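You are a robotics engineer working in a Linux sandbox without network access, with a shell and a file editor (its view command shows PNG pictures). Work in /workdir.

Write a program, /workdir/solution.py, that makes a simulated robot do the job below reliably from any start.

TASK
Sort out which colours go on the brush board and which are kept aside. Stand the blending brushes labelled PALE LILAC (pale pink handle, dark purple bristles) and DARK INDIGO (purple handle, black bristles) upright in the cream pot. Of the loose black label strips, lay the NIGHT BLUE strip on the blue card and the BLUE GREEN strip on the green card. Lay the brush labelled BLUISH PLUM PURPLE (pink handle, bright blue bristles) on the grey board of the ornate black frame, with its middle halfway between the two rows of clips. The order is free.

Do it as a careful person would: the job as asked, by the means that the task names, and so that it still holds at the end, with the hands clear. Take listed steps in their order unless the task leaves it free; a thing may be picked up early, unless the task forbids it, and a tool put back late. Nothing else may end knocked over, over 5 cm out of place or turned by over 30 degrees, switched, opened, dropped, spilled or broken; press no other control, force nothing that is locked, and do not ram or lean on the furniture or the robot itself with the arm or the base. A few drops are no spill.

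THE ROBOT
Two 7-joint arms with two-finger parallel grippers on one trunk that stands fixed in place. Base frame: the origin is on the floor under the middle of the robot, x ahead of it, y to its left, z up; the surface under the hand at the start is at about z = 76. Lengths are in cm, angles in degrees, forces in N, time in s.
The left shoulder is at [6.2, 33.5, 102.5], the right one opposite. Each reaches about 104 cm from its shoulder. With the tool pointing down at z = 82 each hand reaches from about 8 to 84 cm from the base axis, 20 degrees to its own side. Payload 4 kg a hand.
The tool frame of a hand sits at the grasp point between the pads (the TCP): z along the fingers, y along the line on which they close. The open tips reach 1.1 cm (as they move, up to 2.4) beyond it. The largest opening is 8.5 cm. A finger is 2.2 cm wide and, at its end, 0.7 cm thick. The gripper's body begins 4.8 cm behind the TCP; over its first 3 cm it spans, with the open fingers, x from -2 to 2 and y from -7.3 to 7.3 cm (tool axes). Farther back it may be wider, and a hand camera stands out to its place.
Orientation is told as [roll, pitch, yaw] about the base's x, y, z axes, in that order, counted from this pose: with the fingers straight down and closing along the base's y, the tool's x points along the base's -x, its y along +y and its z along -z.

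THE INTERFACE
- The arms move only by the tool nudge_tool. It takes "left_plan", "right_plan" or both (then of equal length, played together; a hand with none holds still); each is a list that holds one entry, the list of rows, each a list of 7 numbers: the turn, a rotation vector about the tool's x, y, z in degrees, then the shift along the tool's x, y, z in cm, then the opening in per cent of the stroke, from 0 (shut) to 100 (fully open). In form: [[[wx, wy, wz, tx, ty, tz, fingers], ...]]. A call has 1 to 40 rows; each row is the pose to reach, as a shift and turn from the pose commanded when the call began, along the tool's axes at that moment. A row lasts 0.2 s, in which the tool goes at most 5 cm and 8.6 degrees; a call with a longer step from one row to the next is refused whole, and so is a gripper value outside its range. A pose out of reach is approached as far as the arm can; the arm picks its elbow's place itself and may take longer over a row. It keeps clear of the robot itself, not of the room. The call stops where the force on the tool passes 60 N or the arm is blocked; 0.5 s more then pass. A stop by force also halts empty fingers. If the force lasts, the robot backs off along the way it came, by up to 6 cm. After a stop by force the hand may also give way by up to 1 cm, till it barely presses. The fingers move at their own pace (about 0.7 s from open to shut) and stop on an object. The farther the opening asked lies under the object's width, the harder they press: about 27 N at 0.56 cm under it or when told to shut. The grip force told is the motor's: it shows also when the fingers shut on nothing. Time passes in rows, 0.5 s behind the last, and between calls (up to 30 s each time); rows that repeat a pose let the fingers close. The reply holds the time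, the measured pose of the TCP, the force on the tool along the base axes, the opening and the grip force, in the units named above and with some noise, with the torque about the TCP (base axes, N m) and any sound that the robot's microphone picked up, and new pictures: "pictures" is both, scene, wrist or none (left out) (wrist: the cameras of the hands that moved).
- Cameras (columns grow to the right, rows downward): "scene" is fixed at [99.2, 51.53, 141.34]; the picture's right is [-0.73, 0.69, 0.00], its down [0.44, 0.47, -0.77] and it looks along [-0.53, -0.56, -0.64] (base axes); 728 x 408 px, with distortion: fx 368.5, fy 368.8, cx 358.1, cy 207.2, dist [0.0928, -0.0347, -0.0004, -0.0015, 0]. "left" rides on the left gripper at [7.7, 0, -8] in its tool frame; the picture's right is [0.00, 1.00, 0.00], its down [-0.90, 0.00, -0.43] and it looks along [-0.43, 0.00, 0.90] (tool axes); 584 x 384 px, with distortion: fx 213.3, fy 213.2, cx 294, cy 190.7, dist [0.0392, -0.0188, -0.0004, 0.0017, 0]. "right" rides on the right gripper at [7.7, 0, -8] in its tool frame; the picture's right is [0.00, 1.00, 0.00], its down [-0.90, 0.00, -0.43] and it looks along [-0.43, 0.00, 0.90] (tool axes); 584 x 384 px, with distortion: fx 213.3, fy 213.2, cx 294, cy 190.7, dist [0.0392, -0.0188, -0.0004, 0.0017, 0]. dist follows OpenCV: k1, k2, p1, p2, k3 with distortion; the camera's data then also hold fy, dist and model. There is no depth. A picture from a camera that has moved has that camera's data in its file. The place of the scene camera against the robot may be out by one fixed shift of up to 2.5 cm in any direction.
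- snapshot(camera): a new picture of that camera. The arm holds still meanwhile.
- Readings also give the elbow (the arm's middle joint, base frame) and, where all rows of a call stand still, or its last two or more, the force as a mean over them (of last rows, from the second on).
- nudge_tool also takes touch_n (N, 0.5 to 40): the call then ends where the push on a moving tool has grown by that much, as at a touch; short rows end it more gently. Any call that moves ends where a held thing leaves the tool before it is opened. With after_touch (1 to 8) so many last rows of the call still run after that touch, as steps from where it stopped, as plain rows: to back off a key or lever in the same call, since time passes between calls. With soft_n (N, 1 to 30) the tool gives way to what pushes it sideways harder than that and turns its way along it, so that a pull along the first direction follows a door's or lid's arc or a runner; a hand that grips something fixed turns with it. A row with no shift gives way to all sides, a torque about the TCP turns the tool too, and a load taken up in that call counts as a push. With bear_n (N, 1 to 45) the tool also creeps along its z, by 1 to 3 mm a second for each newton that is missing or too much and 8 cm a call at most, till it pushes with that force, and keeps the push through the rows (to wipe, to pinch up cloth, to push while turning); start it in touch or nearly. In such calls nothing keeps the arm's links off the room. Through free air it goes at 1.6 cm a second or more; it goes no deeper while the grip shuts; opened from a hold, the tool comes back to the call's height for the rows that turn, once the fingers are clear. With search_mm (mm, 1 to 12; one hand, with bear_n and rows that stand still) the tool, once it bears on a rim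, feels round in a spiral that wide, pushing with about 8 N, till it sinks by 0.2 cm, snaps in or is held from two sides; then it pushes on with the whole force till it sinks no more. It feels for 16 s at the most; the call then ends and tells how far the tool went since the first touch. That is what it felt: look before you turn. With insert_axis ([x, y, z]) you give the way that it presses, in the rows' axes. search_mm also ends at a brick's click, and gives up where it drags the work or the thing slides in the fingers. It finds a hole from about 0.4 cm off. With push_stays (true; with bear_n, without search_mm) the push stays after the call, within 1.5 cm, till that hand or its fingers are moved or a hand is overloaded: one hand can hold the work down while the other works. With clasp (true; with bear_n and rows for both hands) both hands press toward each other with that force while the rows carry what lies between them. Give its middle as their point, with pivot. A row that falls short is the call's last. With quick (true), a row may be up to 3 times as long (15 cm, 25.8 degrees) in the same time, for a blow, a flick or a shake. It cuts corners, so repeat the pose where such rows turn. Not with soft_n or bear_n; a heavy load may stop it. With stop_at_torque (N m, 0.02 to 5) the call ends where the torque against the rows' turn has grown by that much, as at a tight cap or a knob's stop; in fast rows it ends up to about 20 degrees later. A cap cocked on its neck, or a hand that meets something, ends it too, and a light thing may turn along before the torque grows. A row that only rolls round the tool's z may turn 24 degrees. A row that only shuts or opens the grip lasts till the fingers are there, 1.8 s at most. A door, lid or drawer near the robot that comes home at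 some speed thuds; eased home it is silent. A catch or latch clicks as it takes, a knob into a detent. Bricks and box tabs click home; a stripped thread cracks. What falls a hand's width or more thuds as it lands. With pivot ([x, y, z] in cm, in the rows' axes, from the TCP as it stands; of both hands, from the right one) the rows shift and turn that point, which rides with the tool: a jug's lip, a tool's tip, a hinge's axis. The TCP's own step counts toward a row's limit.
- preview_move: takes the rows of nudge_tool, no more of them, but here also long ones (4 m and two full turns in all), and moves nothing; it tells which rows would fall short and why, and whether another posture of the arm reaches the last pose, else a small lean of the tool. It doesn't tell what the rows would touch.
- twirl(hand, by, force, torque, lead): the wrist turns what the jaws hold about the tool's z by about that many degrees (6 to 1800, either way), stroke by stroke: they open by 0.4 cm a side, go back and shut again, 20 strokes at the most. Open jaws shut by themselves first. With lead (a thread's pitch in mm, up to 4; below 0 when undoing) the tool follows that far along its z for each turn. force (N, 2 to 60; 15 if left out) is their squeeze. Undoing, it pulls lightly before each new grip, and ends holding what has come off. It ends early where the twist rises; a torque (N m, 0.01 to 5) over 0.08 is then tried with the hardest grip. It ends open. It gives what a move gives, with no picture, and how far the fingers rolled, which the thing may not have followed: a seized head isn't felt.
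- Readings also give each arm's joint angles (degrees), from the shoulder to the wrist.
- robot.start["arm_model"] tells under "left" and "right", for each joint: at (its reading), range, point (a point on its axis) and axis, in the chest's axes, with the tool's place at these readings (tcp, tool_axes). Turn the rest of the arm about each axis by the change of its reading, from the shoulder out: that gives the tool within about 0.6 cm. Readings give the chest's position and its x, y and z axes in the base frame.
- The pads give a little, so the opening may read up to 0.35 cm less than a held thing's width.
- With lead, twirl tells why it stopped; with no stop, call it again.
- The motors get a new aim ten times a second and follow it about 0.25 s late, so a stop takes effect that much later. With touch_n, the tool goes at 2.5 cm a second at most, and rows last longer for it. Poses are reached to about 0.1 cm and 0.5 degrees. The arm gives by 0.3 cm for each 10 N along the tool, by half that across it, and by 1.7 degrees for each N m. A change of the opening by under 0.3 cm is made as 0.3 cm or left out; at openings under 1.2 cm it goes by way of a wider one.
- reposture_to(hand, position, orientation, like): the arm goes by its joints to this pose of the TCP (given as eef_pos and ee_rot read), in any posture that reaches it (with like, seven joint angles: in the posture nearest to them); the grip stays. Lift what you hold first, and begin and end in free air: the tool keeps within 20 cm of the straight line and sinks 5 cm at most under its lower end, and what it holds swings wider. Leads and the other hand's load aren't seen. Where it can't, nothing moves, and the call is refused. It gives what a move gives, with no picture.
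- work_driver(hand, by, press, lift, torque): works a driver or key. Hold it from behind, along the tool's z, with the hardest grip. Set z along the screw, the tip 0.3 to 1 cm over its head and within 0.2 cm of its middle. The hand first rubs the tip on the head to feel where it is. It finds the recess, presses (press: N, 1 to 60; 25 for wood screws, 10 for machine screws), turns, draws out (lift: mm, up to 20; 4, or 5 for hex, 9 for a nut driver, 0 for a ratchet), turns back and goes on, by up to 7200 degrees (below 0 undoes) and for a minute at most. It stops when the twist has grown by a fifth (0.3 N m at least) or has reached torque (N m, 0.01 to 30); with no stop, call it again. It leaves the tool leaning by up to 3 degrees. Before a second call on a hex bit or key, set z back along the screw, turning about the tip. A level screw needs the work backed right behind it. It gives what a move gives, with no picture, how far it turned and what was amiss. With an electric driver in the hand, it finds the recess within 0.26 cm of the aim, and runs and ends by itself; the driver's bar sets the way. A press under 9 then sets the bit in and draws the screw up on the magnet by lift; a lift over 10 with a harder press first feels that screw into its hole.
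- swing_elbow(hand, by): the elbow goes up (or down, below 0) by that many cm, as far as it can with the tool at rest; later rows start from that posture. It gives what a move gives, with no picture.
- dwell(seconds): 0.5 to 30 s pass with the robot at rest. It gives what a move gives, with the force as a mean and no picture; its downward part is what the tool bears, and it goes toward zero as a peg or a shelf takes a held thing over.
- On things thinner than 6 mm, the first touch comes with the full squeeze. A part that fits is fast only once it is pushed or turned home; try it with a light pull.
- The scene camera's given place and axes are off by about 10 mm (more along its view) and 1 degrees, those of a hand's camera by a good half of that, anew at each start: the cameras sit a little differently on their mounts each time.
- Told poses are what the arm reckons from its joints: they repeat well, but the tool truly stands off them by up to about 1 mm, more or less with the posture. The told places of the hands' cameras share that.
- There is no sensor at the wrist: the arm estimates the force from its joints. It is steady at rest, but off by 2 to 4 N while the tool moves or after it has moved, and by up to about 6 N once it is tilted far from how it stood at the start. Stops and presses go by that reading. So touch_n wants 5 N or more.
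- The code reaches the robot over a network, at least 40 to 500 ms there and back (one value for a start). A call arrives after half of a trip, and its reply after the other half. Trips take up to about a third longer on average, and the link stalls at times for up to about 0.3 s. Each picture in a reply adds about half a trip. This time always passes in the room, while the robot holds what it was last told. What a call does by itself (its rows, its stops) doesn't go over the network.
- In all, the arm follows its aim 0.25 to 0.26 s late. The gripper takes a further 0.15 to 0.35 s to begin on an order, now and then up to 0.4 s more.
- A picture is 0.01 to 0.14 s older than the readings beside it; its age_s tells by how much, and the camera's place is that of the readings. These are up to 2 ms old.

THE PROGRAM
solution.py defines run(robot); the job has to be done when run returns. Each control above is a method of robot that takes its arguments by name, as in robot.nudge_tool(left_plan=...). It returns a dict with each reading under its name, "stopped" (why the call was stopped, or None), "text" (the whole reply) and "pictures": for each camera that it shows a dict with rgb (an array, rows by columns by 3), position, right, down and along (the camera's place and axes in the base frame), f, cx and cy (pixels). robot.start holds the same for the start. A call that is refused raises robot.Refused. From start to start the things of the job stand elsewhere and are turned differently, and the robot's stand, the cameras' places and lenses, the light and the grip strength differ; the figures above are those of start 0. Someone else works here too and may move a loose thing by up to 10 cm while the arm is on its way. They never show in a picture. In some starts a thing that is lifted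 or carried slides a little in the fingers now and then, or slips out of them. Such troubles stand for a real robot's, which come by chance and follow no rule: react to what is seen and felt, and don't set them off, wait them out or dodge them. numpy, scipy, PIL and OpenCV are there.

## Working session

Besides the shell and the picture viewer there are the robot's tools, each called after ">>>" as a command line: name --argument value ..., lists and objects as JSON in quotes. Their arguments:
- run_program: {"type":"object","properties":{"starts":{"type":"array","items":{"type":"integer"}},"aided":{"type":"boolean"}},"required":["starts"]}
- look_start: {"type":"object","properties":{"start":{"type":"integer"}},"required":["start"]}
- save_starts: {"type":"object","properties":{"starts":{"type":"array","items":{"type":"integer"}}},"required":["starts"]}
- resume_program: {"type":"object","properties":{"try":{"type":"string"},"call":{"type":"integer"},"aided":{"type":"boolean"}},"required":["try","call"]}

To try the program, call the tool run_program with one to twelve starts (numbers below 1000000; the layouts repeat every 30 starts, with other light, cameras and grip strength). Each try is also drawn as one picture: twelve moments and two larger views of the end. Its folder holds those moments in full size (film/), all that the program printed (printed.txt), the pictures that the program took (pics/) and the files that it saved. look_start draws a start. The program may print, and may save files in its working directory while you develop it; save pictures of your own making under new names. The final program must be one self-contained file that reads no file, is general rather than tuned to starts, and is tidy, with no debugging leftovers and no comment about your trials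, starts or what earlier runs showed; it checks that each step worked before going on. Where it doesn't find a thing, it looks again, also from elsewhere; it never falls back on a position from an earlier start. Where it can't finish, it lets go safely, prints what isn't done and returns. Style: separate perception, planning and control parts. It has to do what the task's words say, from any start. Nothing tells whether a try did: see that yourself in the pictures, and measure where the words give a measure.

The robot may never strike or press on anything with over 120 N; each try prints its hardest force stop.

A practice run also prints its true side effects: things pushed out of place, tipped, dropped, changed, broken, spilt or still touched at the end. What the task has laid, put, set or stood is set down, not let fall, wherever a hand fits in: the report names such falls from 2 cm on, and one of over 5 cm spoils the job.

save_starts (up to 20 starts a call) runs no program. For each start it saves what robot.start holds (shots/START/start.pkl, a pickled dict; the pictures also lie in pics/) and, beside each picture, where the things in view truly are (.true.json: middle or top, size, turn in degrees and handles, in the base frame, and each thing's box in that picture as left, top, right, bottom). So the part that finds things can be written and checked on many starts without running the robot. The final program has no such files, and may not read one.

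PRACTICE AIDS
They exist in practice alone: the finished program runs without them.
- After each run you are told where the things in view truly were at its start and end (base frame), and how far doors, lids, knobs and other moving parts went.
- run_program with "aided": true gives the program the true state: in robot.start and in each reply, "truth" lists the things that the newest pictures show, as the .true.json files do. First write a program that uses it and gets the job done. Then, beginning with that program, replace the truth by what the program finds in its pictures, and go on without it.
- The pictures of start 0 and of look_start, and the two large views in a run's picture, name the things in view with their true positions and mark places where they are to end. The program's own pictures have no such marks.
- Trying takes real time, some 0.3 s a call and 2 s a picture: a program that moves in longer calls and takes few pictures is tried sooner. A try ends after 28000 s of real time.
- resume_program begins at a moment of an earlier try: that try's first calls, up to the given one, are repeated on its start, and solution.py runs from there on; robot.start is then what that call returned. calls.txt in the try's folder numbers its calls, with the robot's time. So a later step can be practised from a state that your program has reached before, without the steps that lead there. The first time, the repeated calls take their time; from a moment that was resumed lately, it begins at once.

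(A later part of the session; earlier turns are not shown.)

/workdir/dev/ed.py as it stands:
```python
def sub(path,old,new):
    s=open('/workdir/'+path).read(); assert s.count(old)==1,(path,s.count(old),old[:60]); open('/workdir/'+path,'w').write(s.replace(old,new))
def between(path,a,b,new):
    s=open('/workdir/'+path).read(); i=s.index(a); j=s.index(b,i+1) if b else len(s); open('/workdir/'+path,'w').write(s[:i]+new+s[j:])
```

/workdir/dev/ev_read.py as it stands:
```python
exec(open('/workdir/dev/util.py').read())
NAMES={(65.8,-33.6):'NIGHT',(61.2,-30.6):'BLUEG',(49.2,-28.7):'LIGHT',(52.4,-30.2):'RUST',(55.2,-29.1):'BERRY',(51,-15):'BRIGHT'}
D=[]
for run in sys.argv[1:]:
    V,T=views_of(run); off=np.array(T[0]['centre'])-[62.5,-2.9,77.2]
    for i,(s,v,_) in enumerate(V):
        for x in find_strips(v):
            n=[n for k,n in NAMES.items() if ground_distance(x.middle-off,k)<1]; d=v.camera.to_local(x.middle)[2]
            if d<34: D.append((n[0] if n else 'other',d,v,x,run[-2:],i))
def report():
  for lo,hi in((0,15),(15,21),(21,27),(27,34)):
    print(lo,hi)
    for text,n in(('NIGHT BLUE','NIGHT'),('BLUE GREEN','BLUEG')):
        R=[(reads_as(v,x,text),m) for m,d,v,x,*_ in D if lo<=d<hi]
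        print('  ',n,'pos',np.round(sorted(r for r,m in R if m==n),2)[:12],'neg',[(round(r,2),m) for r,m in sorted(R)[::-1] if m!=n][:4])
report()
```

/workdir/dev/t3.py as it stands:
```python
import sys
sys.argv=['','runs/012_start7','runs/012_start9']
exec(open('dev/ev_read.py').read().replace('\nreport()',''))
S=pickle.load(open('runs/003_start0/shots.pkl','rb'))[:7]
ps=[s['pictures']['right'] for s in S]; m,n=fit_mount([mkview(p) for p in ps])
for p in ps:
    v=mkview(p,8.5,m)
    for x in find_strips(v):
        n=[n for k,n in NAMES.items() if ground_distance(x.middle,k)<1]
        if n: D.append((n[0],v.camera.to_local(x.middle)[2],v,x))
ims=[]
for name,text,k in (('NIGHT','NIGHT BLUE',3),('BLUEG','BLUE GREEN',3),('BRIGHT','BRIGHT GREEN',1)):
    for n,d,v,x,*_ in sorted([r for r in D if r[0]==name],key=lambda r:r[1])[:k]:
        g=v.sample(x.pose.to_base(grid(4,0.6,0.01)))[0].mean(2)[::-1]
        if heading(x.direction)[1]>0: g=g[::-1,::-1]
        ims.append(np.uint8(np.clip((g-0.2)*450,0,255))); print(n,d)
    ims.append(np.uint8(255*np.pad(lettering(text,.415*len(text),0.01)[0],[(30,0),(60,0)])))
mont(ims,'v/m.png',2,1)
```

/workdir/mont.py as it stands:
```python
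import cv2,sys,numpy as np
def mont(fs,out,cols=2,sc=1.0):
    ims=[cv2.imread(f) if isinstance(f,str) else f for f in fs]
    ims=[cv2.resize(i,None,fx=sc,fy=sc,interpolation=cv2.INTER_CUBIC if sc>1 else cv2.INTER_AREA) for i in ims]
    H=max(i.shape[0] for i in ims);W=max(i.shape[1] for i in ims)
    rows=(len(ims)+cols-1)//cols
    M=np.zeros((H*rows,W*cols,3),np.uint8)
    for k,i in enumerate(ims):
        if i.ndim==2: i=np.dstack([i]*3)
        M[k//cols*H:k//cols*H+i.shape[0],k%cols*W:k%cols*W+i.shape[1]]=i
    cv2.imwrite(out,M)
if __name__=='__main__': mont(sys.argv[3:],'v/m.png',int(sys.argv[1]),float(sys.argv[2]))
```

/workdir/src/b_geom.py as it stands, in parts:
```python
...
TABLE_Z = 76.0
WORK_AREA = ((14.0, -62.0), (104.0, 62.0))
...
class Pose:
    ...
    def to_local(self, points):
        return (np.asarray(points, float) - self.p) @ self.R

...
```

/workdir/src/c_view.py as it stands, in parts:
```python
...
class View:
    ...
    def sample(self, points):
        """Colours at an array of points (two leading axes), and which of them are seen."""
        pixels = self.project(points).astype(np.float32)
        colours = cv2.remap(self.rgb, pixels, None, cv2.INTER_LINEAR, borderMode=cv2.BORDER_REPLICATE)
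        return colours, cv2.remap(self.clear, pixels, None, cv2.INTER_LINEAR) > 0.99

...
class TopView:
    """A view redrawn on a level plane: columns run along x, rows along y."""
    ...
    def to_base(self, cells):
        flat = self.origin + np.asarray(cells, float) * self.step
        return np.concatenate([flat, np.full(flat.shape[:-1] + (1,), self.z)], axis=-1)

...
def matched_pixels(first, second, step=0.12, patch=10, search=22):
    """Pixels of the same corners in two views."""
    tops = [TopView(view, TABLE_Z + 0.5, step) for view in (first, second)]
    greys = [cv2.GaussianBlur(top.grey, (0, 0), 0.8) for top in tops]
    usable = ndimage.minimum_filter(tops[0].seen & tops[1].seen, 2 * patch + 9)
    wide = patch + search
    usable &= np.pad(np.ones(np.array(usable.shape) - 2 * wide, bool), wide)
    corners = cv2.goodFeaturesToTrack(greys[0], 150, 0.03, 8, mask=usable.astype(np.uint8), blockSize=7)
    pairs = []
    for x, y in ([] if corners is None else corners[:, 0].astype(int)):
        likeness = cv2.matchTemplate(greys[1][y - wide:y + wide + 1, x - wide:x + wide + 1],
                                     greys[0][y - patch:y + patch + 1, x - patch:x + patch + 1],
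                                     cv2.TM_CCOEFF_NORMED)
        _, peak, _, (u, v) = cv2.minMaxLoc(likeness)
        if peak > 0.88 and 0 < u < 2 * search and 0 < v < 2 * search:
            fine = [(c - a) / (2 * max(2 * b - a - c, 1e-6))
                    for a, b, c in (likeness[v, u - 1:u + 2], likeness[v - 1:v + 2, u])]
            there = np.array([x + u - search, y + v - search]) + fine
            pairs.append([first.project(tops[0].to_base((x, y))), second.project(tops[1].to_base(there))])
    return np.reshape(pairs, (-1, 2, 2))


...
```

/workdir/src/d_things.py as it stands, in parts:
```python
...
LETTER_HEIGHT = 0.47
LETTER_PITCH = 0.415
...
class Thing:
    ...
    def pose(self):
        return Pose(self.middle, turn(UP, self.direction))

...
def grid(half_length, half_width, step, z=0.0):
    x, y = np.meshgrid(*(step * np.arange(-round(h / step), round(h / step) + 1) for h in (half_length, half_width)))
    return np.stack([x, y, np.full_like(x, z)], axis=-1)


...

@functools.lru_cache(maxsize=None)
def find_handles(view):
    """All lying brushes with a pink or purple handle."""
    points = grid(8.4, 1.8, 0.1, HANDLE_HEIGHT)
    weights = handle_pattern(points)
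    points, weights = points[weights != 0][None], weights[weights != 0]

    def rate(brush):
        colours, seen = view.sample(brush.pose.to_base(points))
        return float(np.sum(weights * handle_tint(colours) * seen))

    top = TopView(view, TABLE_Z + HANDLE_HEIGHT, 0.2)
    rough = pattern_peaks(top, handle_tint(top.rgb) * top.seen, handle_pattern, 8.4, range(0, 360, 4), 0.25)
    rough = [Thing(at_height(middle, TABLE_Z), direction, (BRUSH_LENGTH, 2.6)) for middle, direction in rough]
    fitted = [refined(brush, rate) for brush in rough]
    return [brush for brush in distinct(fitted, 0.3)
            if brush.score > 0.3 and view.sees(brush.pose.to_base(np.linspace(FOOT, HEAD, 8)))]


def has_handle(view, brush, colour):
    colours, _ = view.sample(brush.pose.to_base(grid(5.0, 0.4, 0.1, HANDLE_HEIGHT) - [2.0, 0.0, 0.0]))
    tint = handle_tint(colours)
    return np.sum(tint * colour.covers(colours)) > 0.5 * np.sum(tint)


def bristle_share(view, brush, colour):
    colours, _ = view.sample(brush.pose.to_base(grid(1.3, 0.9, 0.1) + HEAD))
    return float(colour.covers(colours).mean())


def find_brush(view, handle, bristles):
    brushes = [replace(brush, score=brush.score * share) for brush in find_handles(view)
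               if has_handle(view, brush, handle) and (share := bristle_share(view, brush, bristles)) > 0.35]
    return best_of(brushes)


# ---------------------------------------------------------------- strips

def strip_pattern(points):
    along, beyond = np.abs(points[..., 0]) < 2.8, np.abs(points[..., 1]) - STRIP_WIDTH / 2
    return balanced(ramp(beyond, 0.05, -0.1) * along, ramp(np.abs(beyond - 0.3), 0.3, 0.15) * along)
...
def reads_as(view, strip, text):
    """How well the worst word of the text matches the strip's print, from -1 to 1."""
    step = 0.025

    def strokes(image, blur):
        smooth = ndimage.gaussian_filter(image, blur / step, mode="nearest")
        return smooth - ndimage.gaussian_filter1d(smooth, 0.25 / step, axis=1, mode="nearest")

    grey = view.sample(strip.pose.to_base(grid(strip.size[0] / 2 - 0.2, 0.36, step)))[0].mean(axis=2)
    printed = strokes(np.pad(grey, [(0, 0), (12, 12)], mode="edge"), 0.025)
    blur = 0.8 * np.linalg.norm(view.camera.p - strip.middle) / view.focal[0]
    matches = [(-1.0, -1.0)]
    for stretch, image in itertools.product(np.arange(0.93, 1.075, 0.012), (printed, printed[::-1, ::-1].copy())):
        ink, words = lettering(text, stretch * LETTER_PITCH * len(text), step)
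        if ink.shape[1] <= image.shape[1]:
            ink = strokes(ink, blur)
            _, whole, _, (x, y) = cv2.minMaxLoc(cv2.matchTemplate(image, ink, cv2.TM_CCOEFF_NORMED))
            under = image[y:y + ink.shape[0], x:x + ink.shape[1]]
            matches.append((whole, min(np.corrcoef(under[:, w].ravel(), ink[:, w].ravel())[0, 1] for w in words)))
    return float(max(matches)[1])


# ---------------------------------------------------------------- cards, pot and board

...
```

View /workdir/v/m.png

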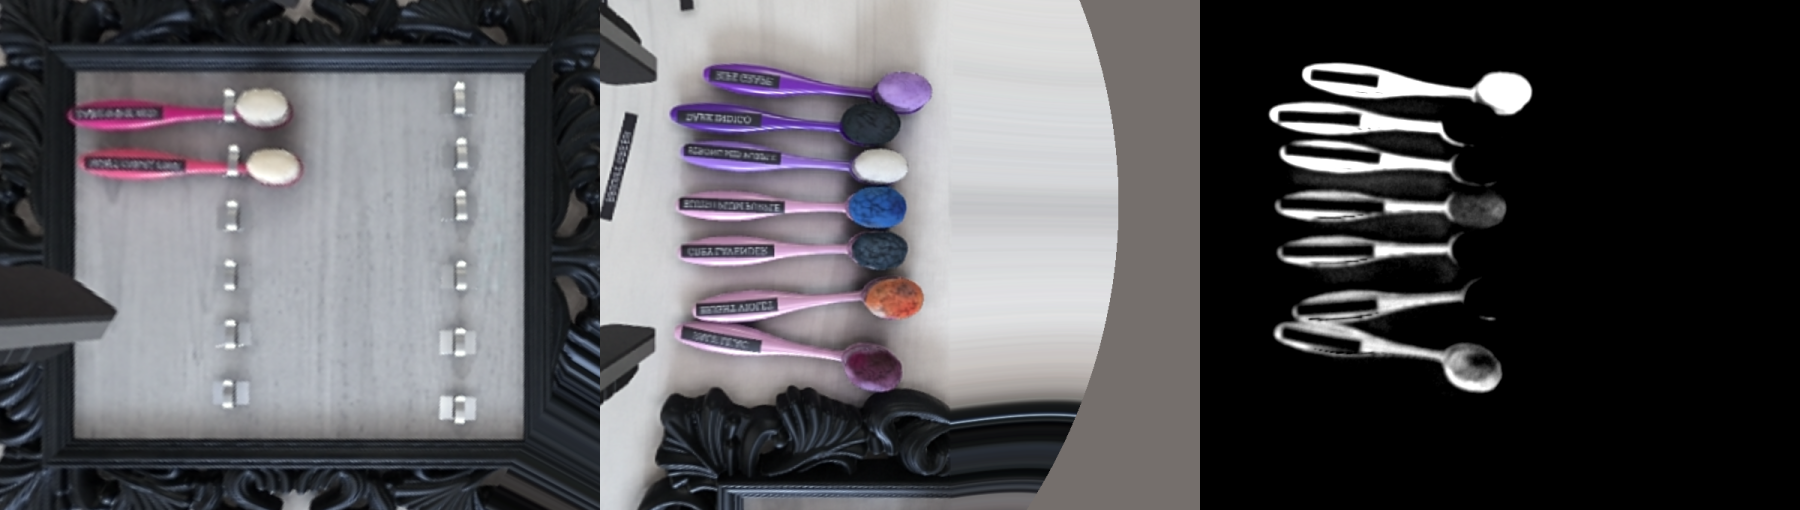

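```bash
cd /workdir; python3 - <<'E'
exec(open('/workdir/dev/ed.py').read())
sub('src/c_view.py','TopView(view, TABLE_Z + 0.5, step) for','TopView(view, TABLE_Z + 0.5, step, WORK_AREA) for')
sub('src/d_things.py','(printed, printed[::-1, ::-1].copy())','(cv2.flip(printed, 0), cv2.flip(printed, 1))')
E
python3 dev/t3.py; python3 dev/ev_read.py runs/012*
```

```text
NIGHT 13.140944250606813
NIGHT 13.193695428102954
NIGHT 13.296184861471968
BLUEG 10.224366766820488
BLUEG 13.194539694429338
BLUEG 13.227319098830222
BRIGHT 22.8928564459129
0 15
   NIGHT pos [0.06 0.1  0.13 0.14 0.15] neg [(0.36, 'BLUEG'), (0.33, 'BLUEG'), (0.32, 'BLUEG'), (0.26, 'BERRY')]
   BLUEG pos [0.49 0.52 0.57 0.58 0.61] neg [(0.45, 'NIGHT'), (0.44, 'NIGHT'), (0.42, 'NIGHT'), (0.4, 'NIGHT')]
15 21
   NIGHT pos [0.63] neg [(0.47, 'BLUEG'), (0.39, 'BERRY'), (0.35, 'RUST'), (0.23, 'BERRY')]
   BLUEG pos [0.63] neg [(0.56, 'NIGHT'), (0.35, 'BERRY'), (0.32, 'BERRY'), (0.2, 'other')]
21 27
   NIGHT pos [0.63 0.64 0.68 0.7 ] neg [(0.61, 'LIGHT'), (0.49, 'LIGHT'), (0.48, 'LIGHT'), (0.45, 'BLUEG')]
   BLUEG pos [0.43 0.52] neg [(0.65, 'NIGHT'), (0.64, 'NIGHT'), (0.61, 'NIGHT'), (0.56, 'NIGHT')]
27 34
   NIGHT pos [0.57 0.66 0.66] neg [(0.59, 'BLUEG'), (0.57, 'LIGHT'), (0.55, 'BLUEG'), (0.55, 'LIGHT')]
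   BLUEG pos [0.4  0.42 0.46 0.54 0.57 0.64 0.67] neg [(0.7, 'NIGHT'), (0.68, 'NIGHT'), (0.63, 'NIGHT'), (0.56, 'BERRY')]
```

View /workdir/v/m.png

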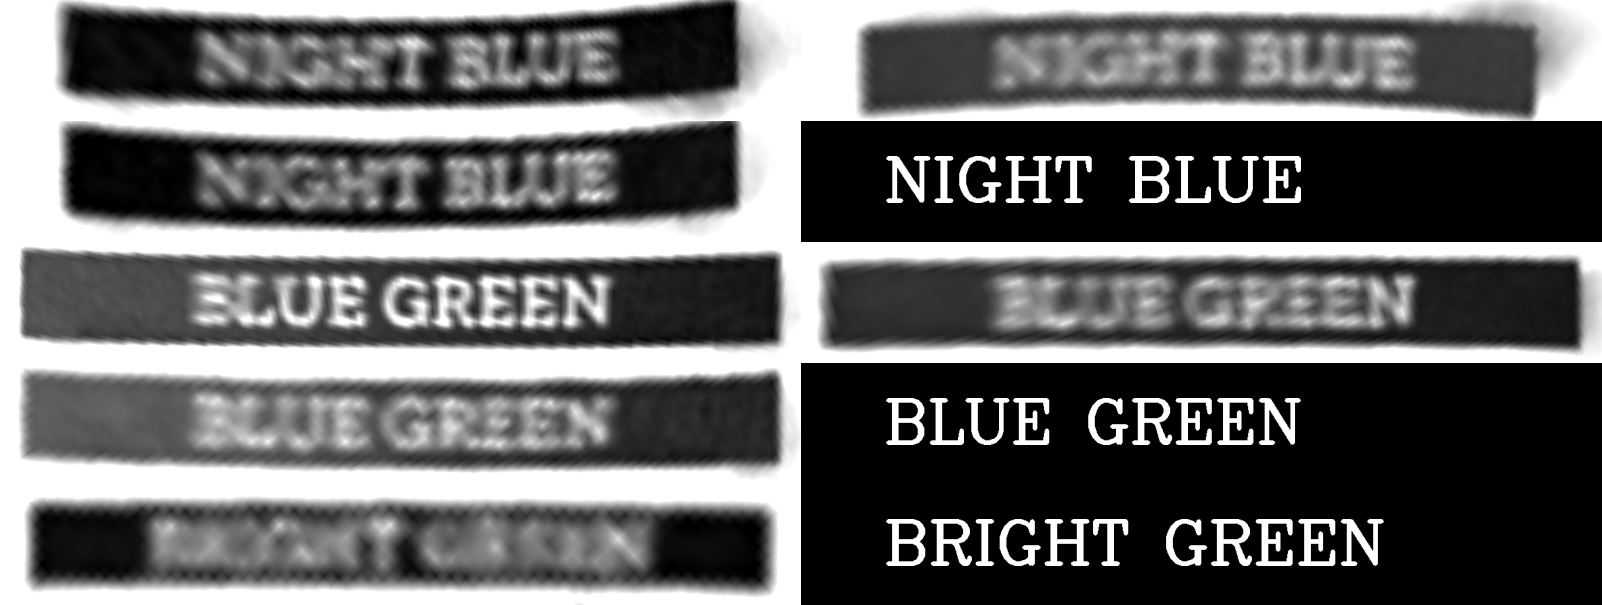

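```bash
cd /workdir; python3 - <<'E'
exec(open('/workdir/dev/ed.py').read())
sub('src/c_view.py','colours = cv2.remap(self.rgb, pixels, None, cv2.INTER_LINEAR,','colours = cv2.remap(self.rgb, pixels, None, cv2.INTER_CUBIC,')
between('src/d_things.py','@functools.lru_cache(maxsize=None)\ndef lettering','# ---------------------------------------------------------------- cards','''@functools.lru_cache(maxsize=None)
def lettering(text, width, step):
    """The text drawn as on a strip, and the columns that each of its words takes."""
    canvas, starts = np.zeros((160, 90 * len(text)), np.uint8), [0]
    for word in text.split():
        cv2.putText(canvas, word, (starts[-1] + 6, 120), cv2.FONT_HERSHEY_COMPLEX, 3.0, 255, 4)
        starts.append(np.flatnonzero(canvas.any(axis=0))[-1] + 12)
    x, y, w, h = cv2.boundingRect(canvas)
    size, margin = (round(width / step), round(LETTER_HEIGHT / step)), round(0.25 / step)
    ink = cv2.resize(np.float32(canvas[y:y + h, x:x + w]) / 255, size, interpolation=cv2.INTER_AREA)
    cuts = [0, *(margin + (start - x) * size[0] // w for start in starts[1:-1]), None]
    return np.pad(ink, [(round(0.05 / step),) * 2, (margin,) * 2]), list(map(slice, cuts, cuts[1:]))


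def printed_face(view, strip, step):
    """The strip's face as a grey picture, straightened where the strip curls."""
    points = grid(strip.size[0] / 2 - 0.3, 0.36, step)

    def grey(across):
        return view.sample(strip.pose.to_base(points + [0.0, across, 0.0]))[0].mean(axis=2)

    fit = ndimage.gaussian_filter1d(grey(0.56) + grey(-0.56) - grey(0.36) - grey(-0.36), 0.2 / step, axis=1)
    along, across = points[0, :, 0], points[:, 0, 1]
    points[..., 1] += np.polyval(np.polyfit(along, across[fit.argmax(axis=0)], 2), along)
    return grey(0.0)[::-1]


def reads_as(view, strip, text):
    """How well the worst word of the text matches the strip's print, from -1 to 1."""
    step = 0.025

    def strokes(image, blur):
        smooth = ndimage.gaussian_filter(image, blur / step, mode="nearest")
        return smooth - ndimage.gaussian_filter1d(smooth, HP / step, axis=1, mode="nearest")

    printed = strokes(np.pad(printed_face(view, strip, step), [(0, 0), (12, 12)], mode="edge"), 0.025)
    blur = BL * view.camera.to_local(strip.middle)[2] / view.focal[0]
    matches = [(-1.0, -1.0)]
    for stretch, image in itertools.product(np.arange(0.94, 1.065, 0.012), (printed, cv2.flip(printed, -1))):
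        ink, words = lettering(text, stretch * LETTER_PITCH * len(text), step)
        if ink.shape[1] <= image.shape[1]:
            ink = strokes(ink, blur)
            _, whole, _, (x, y) = cv2.minMaxLoc(cv2.matchTemplate(image, ink, cv2.TM_CCOEFF_NORMED))
            under = image[y:y + ink.shape[0], x:x + ink.shape[1]]
            matches.append((whole, min(np.corrcoef(under[:, w].ravel(), ink[:, w].ravel())[0, 1] for w in words)))
    return float(max(matches)[1])


''')
E
cat > dev/t3.py <<'E'
exec(open('dev/ev_read.py').read().replace('\nreport()','').replace('(21,27),(27,34)','(21,27),'))
for HP,BL in ((.25,.8),(.12,.8),(.15,1.0)): print('=',HP,BL); report()
E
python3 dev/t3.py runs/012*
```

```text
= 0.25 0.8
0 15
   NIGHT pos [0.53 0.56 0.59 0.6  0.6 ] neg [(0.41, 'BLUEG'), (0.39, 'BLUEG'), (0.33, 'BLUEG'), (0.31, 'BERRY')]
   BLUEG pos [0.64 0.65 0.68 0.7  0.72] neg [(0.37, 'NIGHT'), (0.37, 'NIGHT'), (0.36, 'NIGHT'), (0.36, 'NIGHT')]
15 21
   NIGHT pos [0.48] neg [(0.45, 'RUST'), (0.36, 'BLUEG'), (0.31, 'BERRY'), (0.18, 'BERRY')]
   BLUEG pos [0.67] neg [(0.5, 'NIGHT'), (0.48, 'BERRY'), (0.47, 'BERRY'), (0.26, 'other')]
21 27
   NIGHT pos [0.56 0.56 0.58 0.59] neg [(0.6, 'LIGHT'), (0.56, 'LIGHT'), (0.47, 'RUST'), (0.44, 'LIGHT')]
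   BLUEG pos [0.54 0.58] neg [(0.53, 'NIGHT'), (0.51, 'NIGHT'), (0.48, 'NIGHT'), (0.47, 'BERRY')]
= 0.12 0.8
0 15
   NIGHT pos [0.45 0.49 0.52 0.53 0.53] neg [(0.39, 'BLUEG'), (0.36, 'BLUEG'), (0.34, 'BLUEG'), (0.34, 'BLUEG')]
   BLUEG pos [0.54 0.57 0.59 0.67 0.67] neg [(0.32, 'BERRY'), (0.32, 'NIGHT'), (0.3, 'NIGHT'), (0.3, 'NIGHT')]
15 21
   NIGHT pos [0.19] neg [(0.38, 'BLUEG'), (0.36, 'RUST'), (0.33, 'BERRY'), (0.28, 'BERRY')]
   BLUEG pos [0.49] neg [(0.45, 'BERRY'), (0.4, 'BERRY'), (0.31, 'RUST'), (0.29, 'NIGHT')]
21 27
   NIGHT pos [0.28 0.28 0.29 0.36] neg [(0.57, 'LIGHT'), (0.46, 'BRIGHT'), (0.44, 'LIGHT'), (0.43, 'BERRY')]
   BLUEG pos [0.4  0.57] neg [(0.51, 'LIGHT'), (0.48, 'BRIGHT'), (0.46, 'LIGHT'), (0.44, 'NIGHT')]
= 0.15 1.0
0 15
   NIGHT pos [0.52 0.56 0.6  0.6  0.6 ] neg [(0.43, 'BLUEG'), (0.37, 'BLUEG'), (0.33, 'BLUEG'), (0.32, 'BLUEG')]
   BLUEG pos [0.64 0.64 0.67 0.71 0.72] neg [(0.33, 'NIGHT'), (0.33, 'NIGHT'), (0.31, 'NIGHT'), (0.29, 'NIGHT')]
15 21
   NIGHT pos [0.3] neg [(0.44, 'RUST'), (0.42, 'BERRY'), (0.41, 'BLUEG'), (0.3, 'BERRY')]
   BLUEG pos [0.68] neg [(0.53, 'BERRY'), (0.53, 'BERRY'), (0.41, 'NIGHT'), (0.37, 'RUST')]
21 27
   NIGHT pos [0.48 0.5  0.52 0.52] neg [(0.67, 'LIGHT'), (0.57, 'LIGHT'), (0.45, 'BERRY'), (0.44, 'LIGHT')]
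   BLUEG pos [0.52 0.59] neg [(0.5, 'NIGHT'), (0.5, 'BERRY'), (0.5, 'NIGHT'), (0.47, 'BRIGHT')]
```

```bash
cd /workdir; ls runs/008_start0/pics/*.png; python3 mont.py 3 0.8 $(ls runs/008_start0/pics/*right.png | tail -6)
```

```text
runs/008_start0/pics/000_left.png
runs/008_start0/pics/000_right.png
runs/008_start0/pics/000_scene.png
runs/008_start0/pics/020_right.png
runs/008_start0/pics/023_right.png
runs/008_start0/pics/023_scene.png
runs/008_start0/pics/042_right.png
runs/008_start0/pics/045_right.png
runs/008_start0/pics/045_scene.png
runs/008_start0/pics/050_left.png
runs/008_start0/pics/050_scene.png
```

View /workdir/v/m.png

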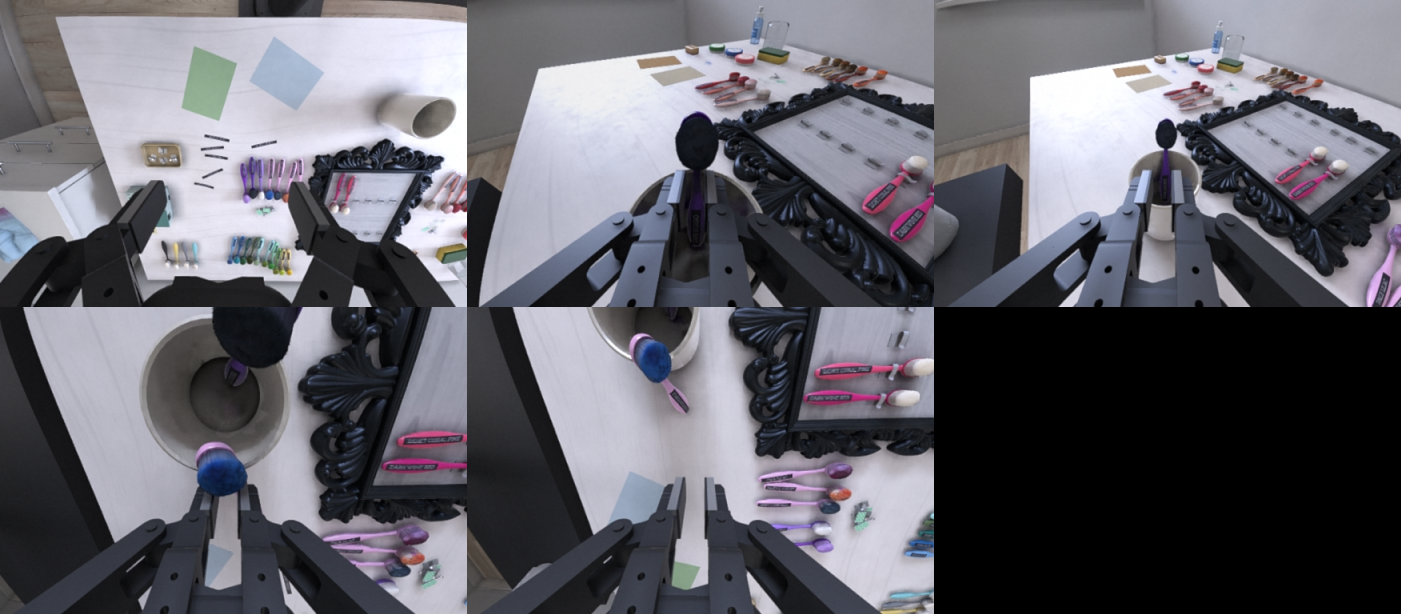

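```bash
cd /workdir; grep -l "L-0" dev/*.py; grep -n -B12 -A22 "L-0" dev/e3.py | cut -c1-220 | head -60
```

```text
dev/e2.py
```

```bash
cd /workdir; cat dev/e2.py | cut -c1-200; cut -c1-170 runs/006_start0/printed.txt | head -14
```

```text
def run(robot):
    h=H(robot)
    for c,yaw,dst,L in [((65.8,-33.6),-16,(33.1,-11.1),6.55),((61.2,-30.62),27,(36.5,-33.5),7.45)]:
        c=np.array(c)
        h.go('right',[*c,81],rpy(0,0,yaw),w=L+0.7,hold=2)
        h.go('right',[*c,78.3],hold=2,pic='wrist')
        h.go('right',[*c,77.0],speed=0.1,touch_n=5)
        z=h.pose('right')[0][2]
        h.go('right',[*c,z-0.03],hold=2)
        for w in [L-0.1,L-0.45]:
            h.go('right',w=w,hold=4,pic='wrist',d=[0,0,0.12]); print(h.near('label strip',c))
        z=h.pose('right')[0][2]
        h.go('right',[*c,80],hold=2,speed=0.5,pic='wrist'); print(h.near('label strip',c))
        h.go('right',[*dst,80],hold=2,speed=2,pic='wrist'); print(h.near('label strip',np.array(dst)))
        h.go('right',[*dst,z+0.15],hold=2,speed=0.5)
        h.go('right',w=8.5,hold=4)
        h.go('right',[*dst,81],hold=2,speed=1,pic='wrist'); print(h.near('label strip',np.array(dst)))
go r [ 65.8 -33.6  81. ] -> [65.8, -33.56, 81.0] [0.1, -0.3, -15.9] F [0.0, -2.5, 0.5] w 7.25 0.1 None 
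go r [ 65.8 -33.6  78.3] -> [65.84, -33.52, 78.29] [0.0, -0.1, -16.0] F [1.4, -2.3, -0.3] w 7.25 0.0 None 
go r [ 65.8 -33.6  77. ] -> [65.86, -33.58, 77.53] [0.0, -0.1, -16.0] F [1.1, -1.0, 2.8] w 7.25 0.1 stopped in row 10 (right hand): the force on the tool changed by as mu
go r [ 65.8 -33.6  77.5] -> [65.86, -33.57, 77.53] [0.0, -0.1, -16.0] F [1.0, -1.0, 2.4] w 7.25 0.5 None 
go r [ 65.8  -33.6   77.62] -> [65.84, -33.53, 77.76] [0.0, -0.2, -16.0] F [1.2, -2.9, 3.1] w 6.48 0.0 None 
{'centre': [65.9, -33.5, 76.9], 'top_z': 77.3, 'own_corners': [[66.3, -30.4, 76.4], [64.6, -36.4, 76.3], [65.4, -36.7, 76.3], [67.2, -30.6, 76.4]], 'lies_open': 1.0}
go r [ 65.8  -33.6   77.74] -> [65.79, -33.66, 77.89] [0.0, -0.2, -16.0] F [1.0, -3.0, 1.6] w 5.89 0.0 None 
{'centre': [65.8, -33.7, 77.2], 'top_z': 77.9, 'own_corners': [[66.2, -30.8, 76.4], [64.6, -36.3, 76.3], [65.5, -36.5, 76.3], [67.0, -31.0, 76.4]], 'lies_open': 1.0}
go r [ 65.8 -33.6  80. ] -> [65.76, -33.56, 80.0] [0.0, -0.2, -16.0] F [0.4, -2.6, -3.6] w 5.89 0.1 None 
{'centre': [65.8, -33.6, 79.3], 'top_z': 80.0, 'own_corners': [[66.1, -30.7, 78.5], [64.6, -36.2, 78.4], [65.4, -36.4, 78.4], [67.0, -30.9, 78.5]], 'lies_open': 1.0}
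go r [ 33.1 -11.1  80. ] -> [33.06, -11.16, 80.08] [0.0, -0.2, -16.0] F [0.7, -2.7, 0.4] w 5.89 0.1 None 
{'centre': [33.1, -11.2, 79.4], 'top_z': 80.0, 'own_corners': [[33.4, -8.3, 78.6], [31.9, -13.8, 78.5], [32.7, -14.0, 78.5], [34.3, -8.5, 78.6]], 'lies_open': 1.0}
go r [ 33.1  -11.1   78.04] -> [33.03, -11.12, 78.08] [0.0, -0.2, -16.0] F [1.1, -2.1, 0.9] w 5.89 0.0 None 
go r [ 33.1  -11.1   78.04] -> [33.04, -11.11, 78.08] [0.0, -0.2, -16.0] F [1.1, -2.1, 0.9] w 8.53 0.0 None 
```

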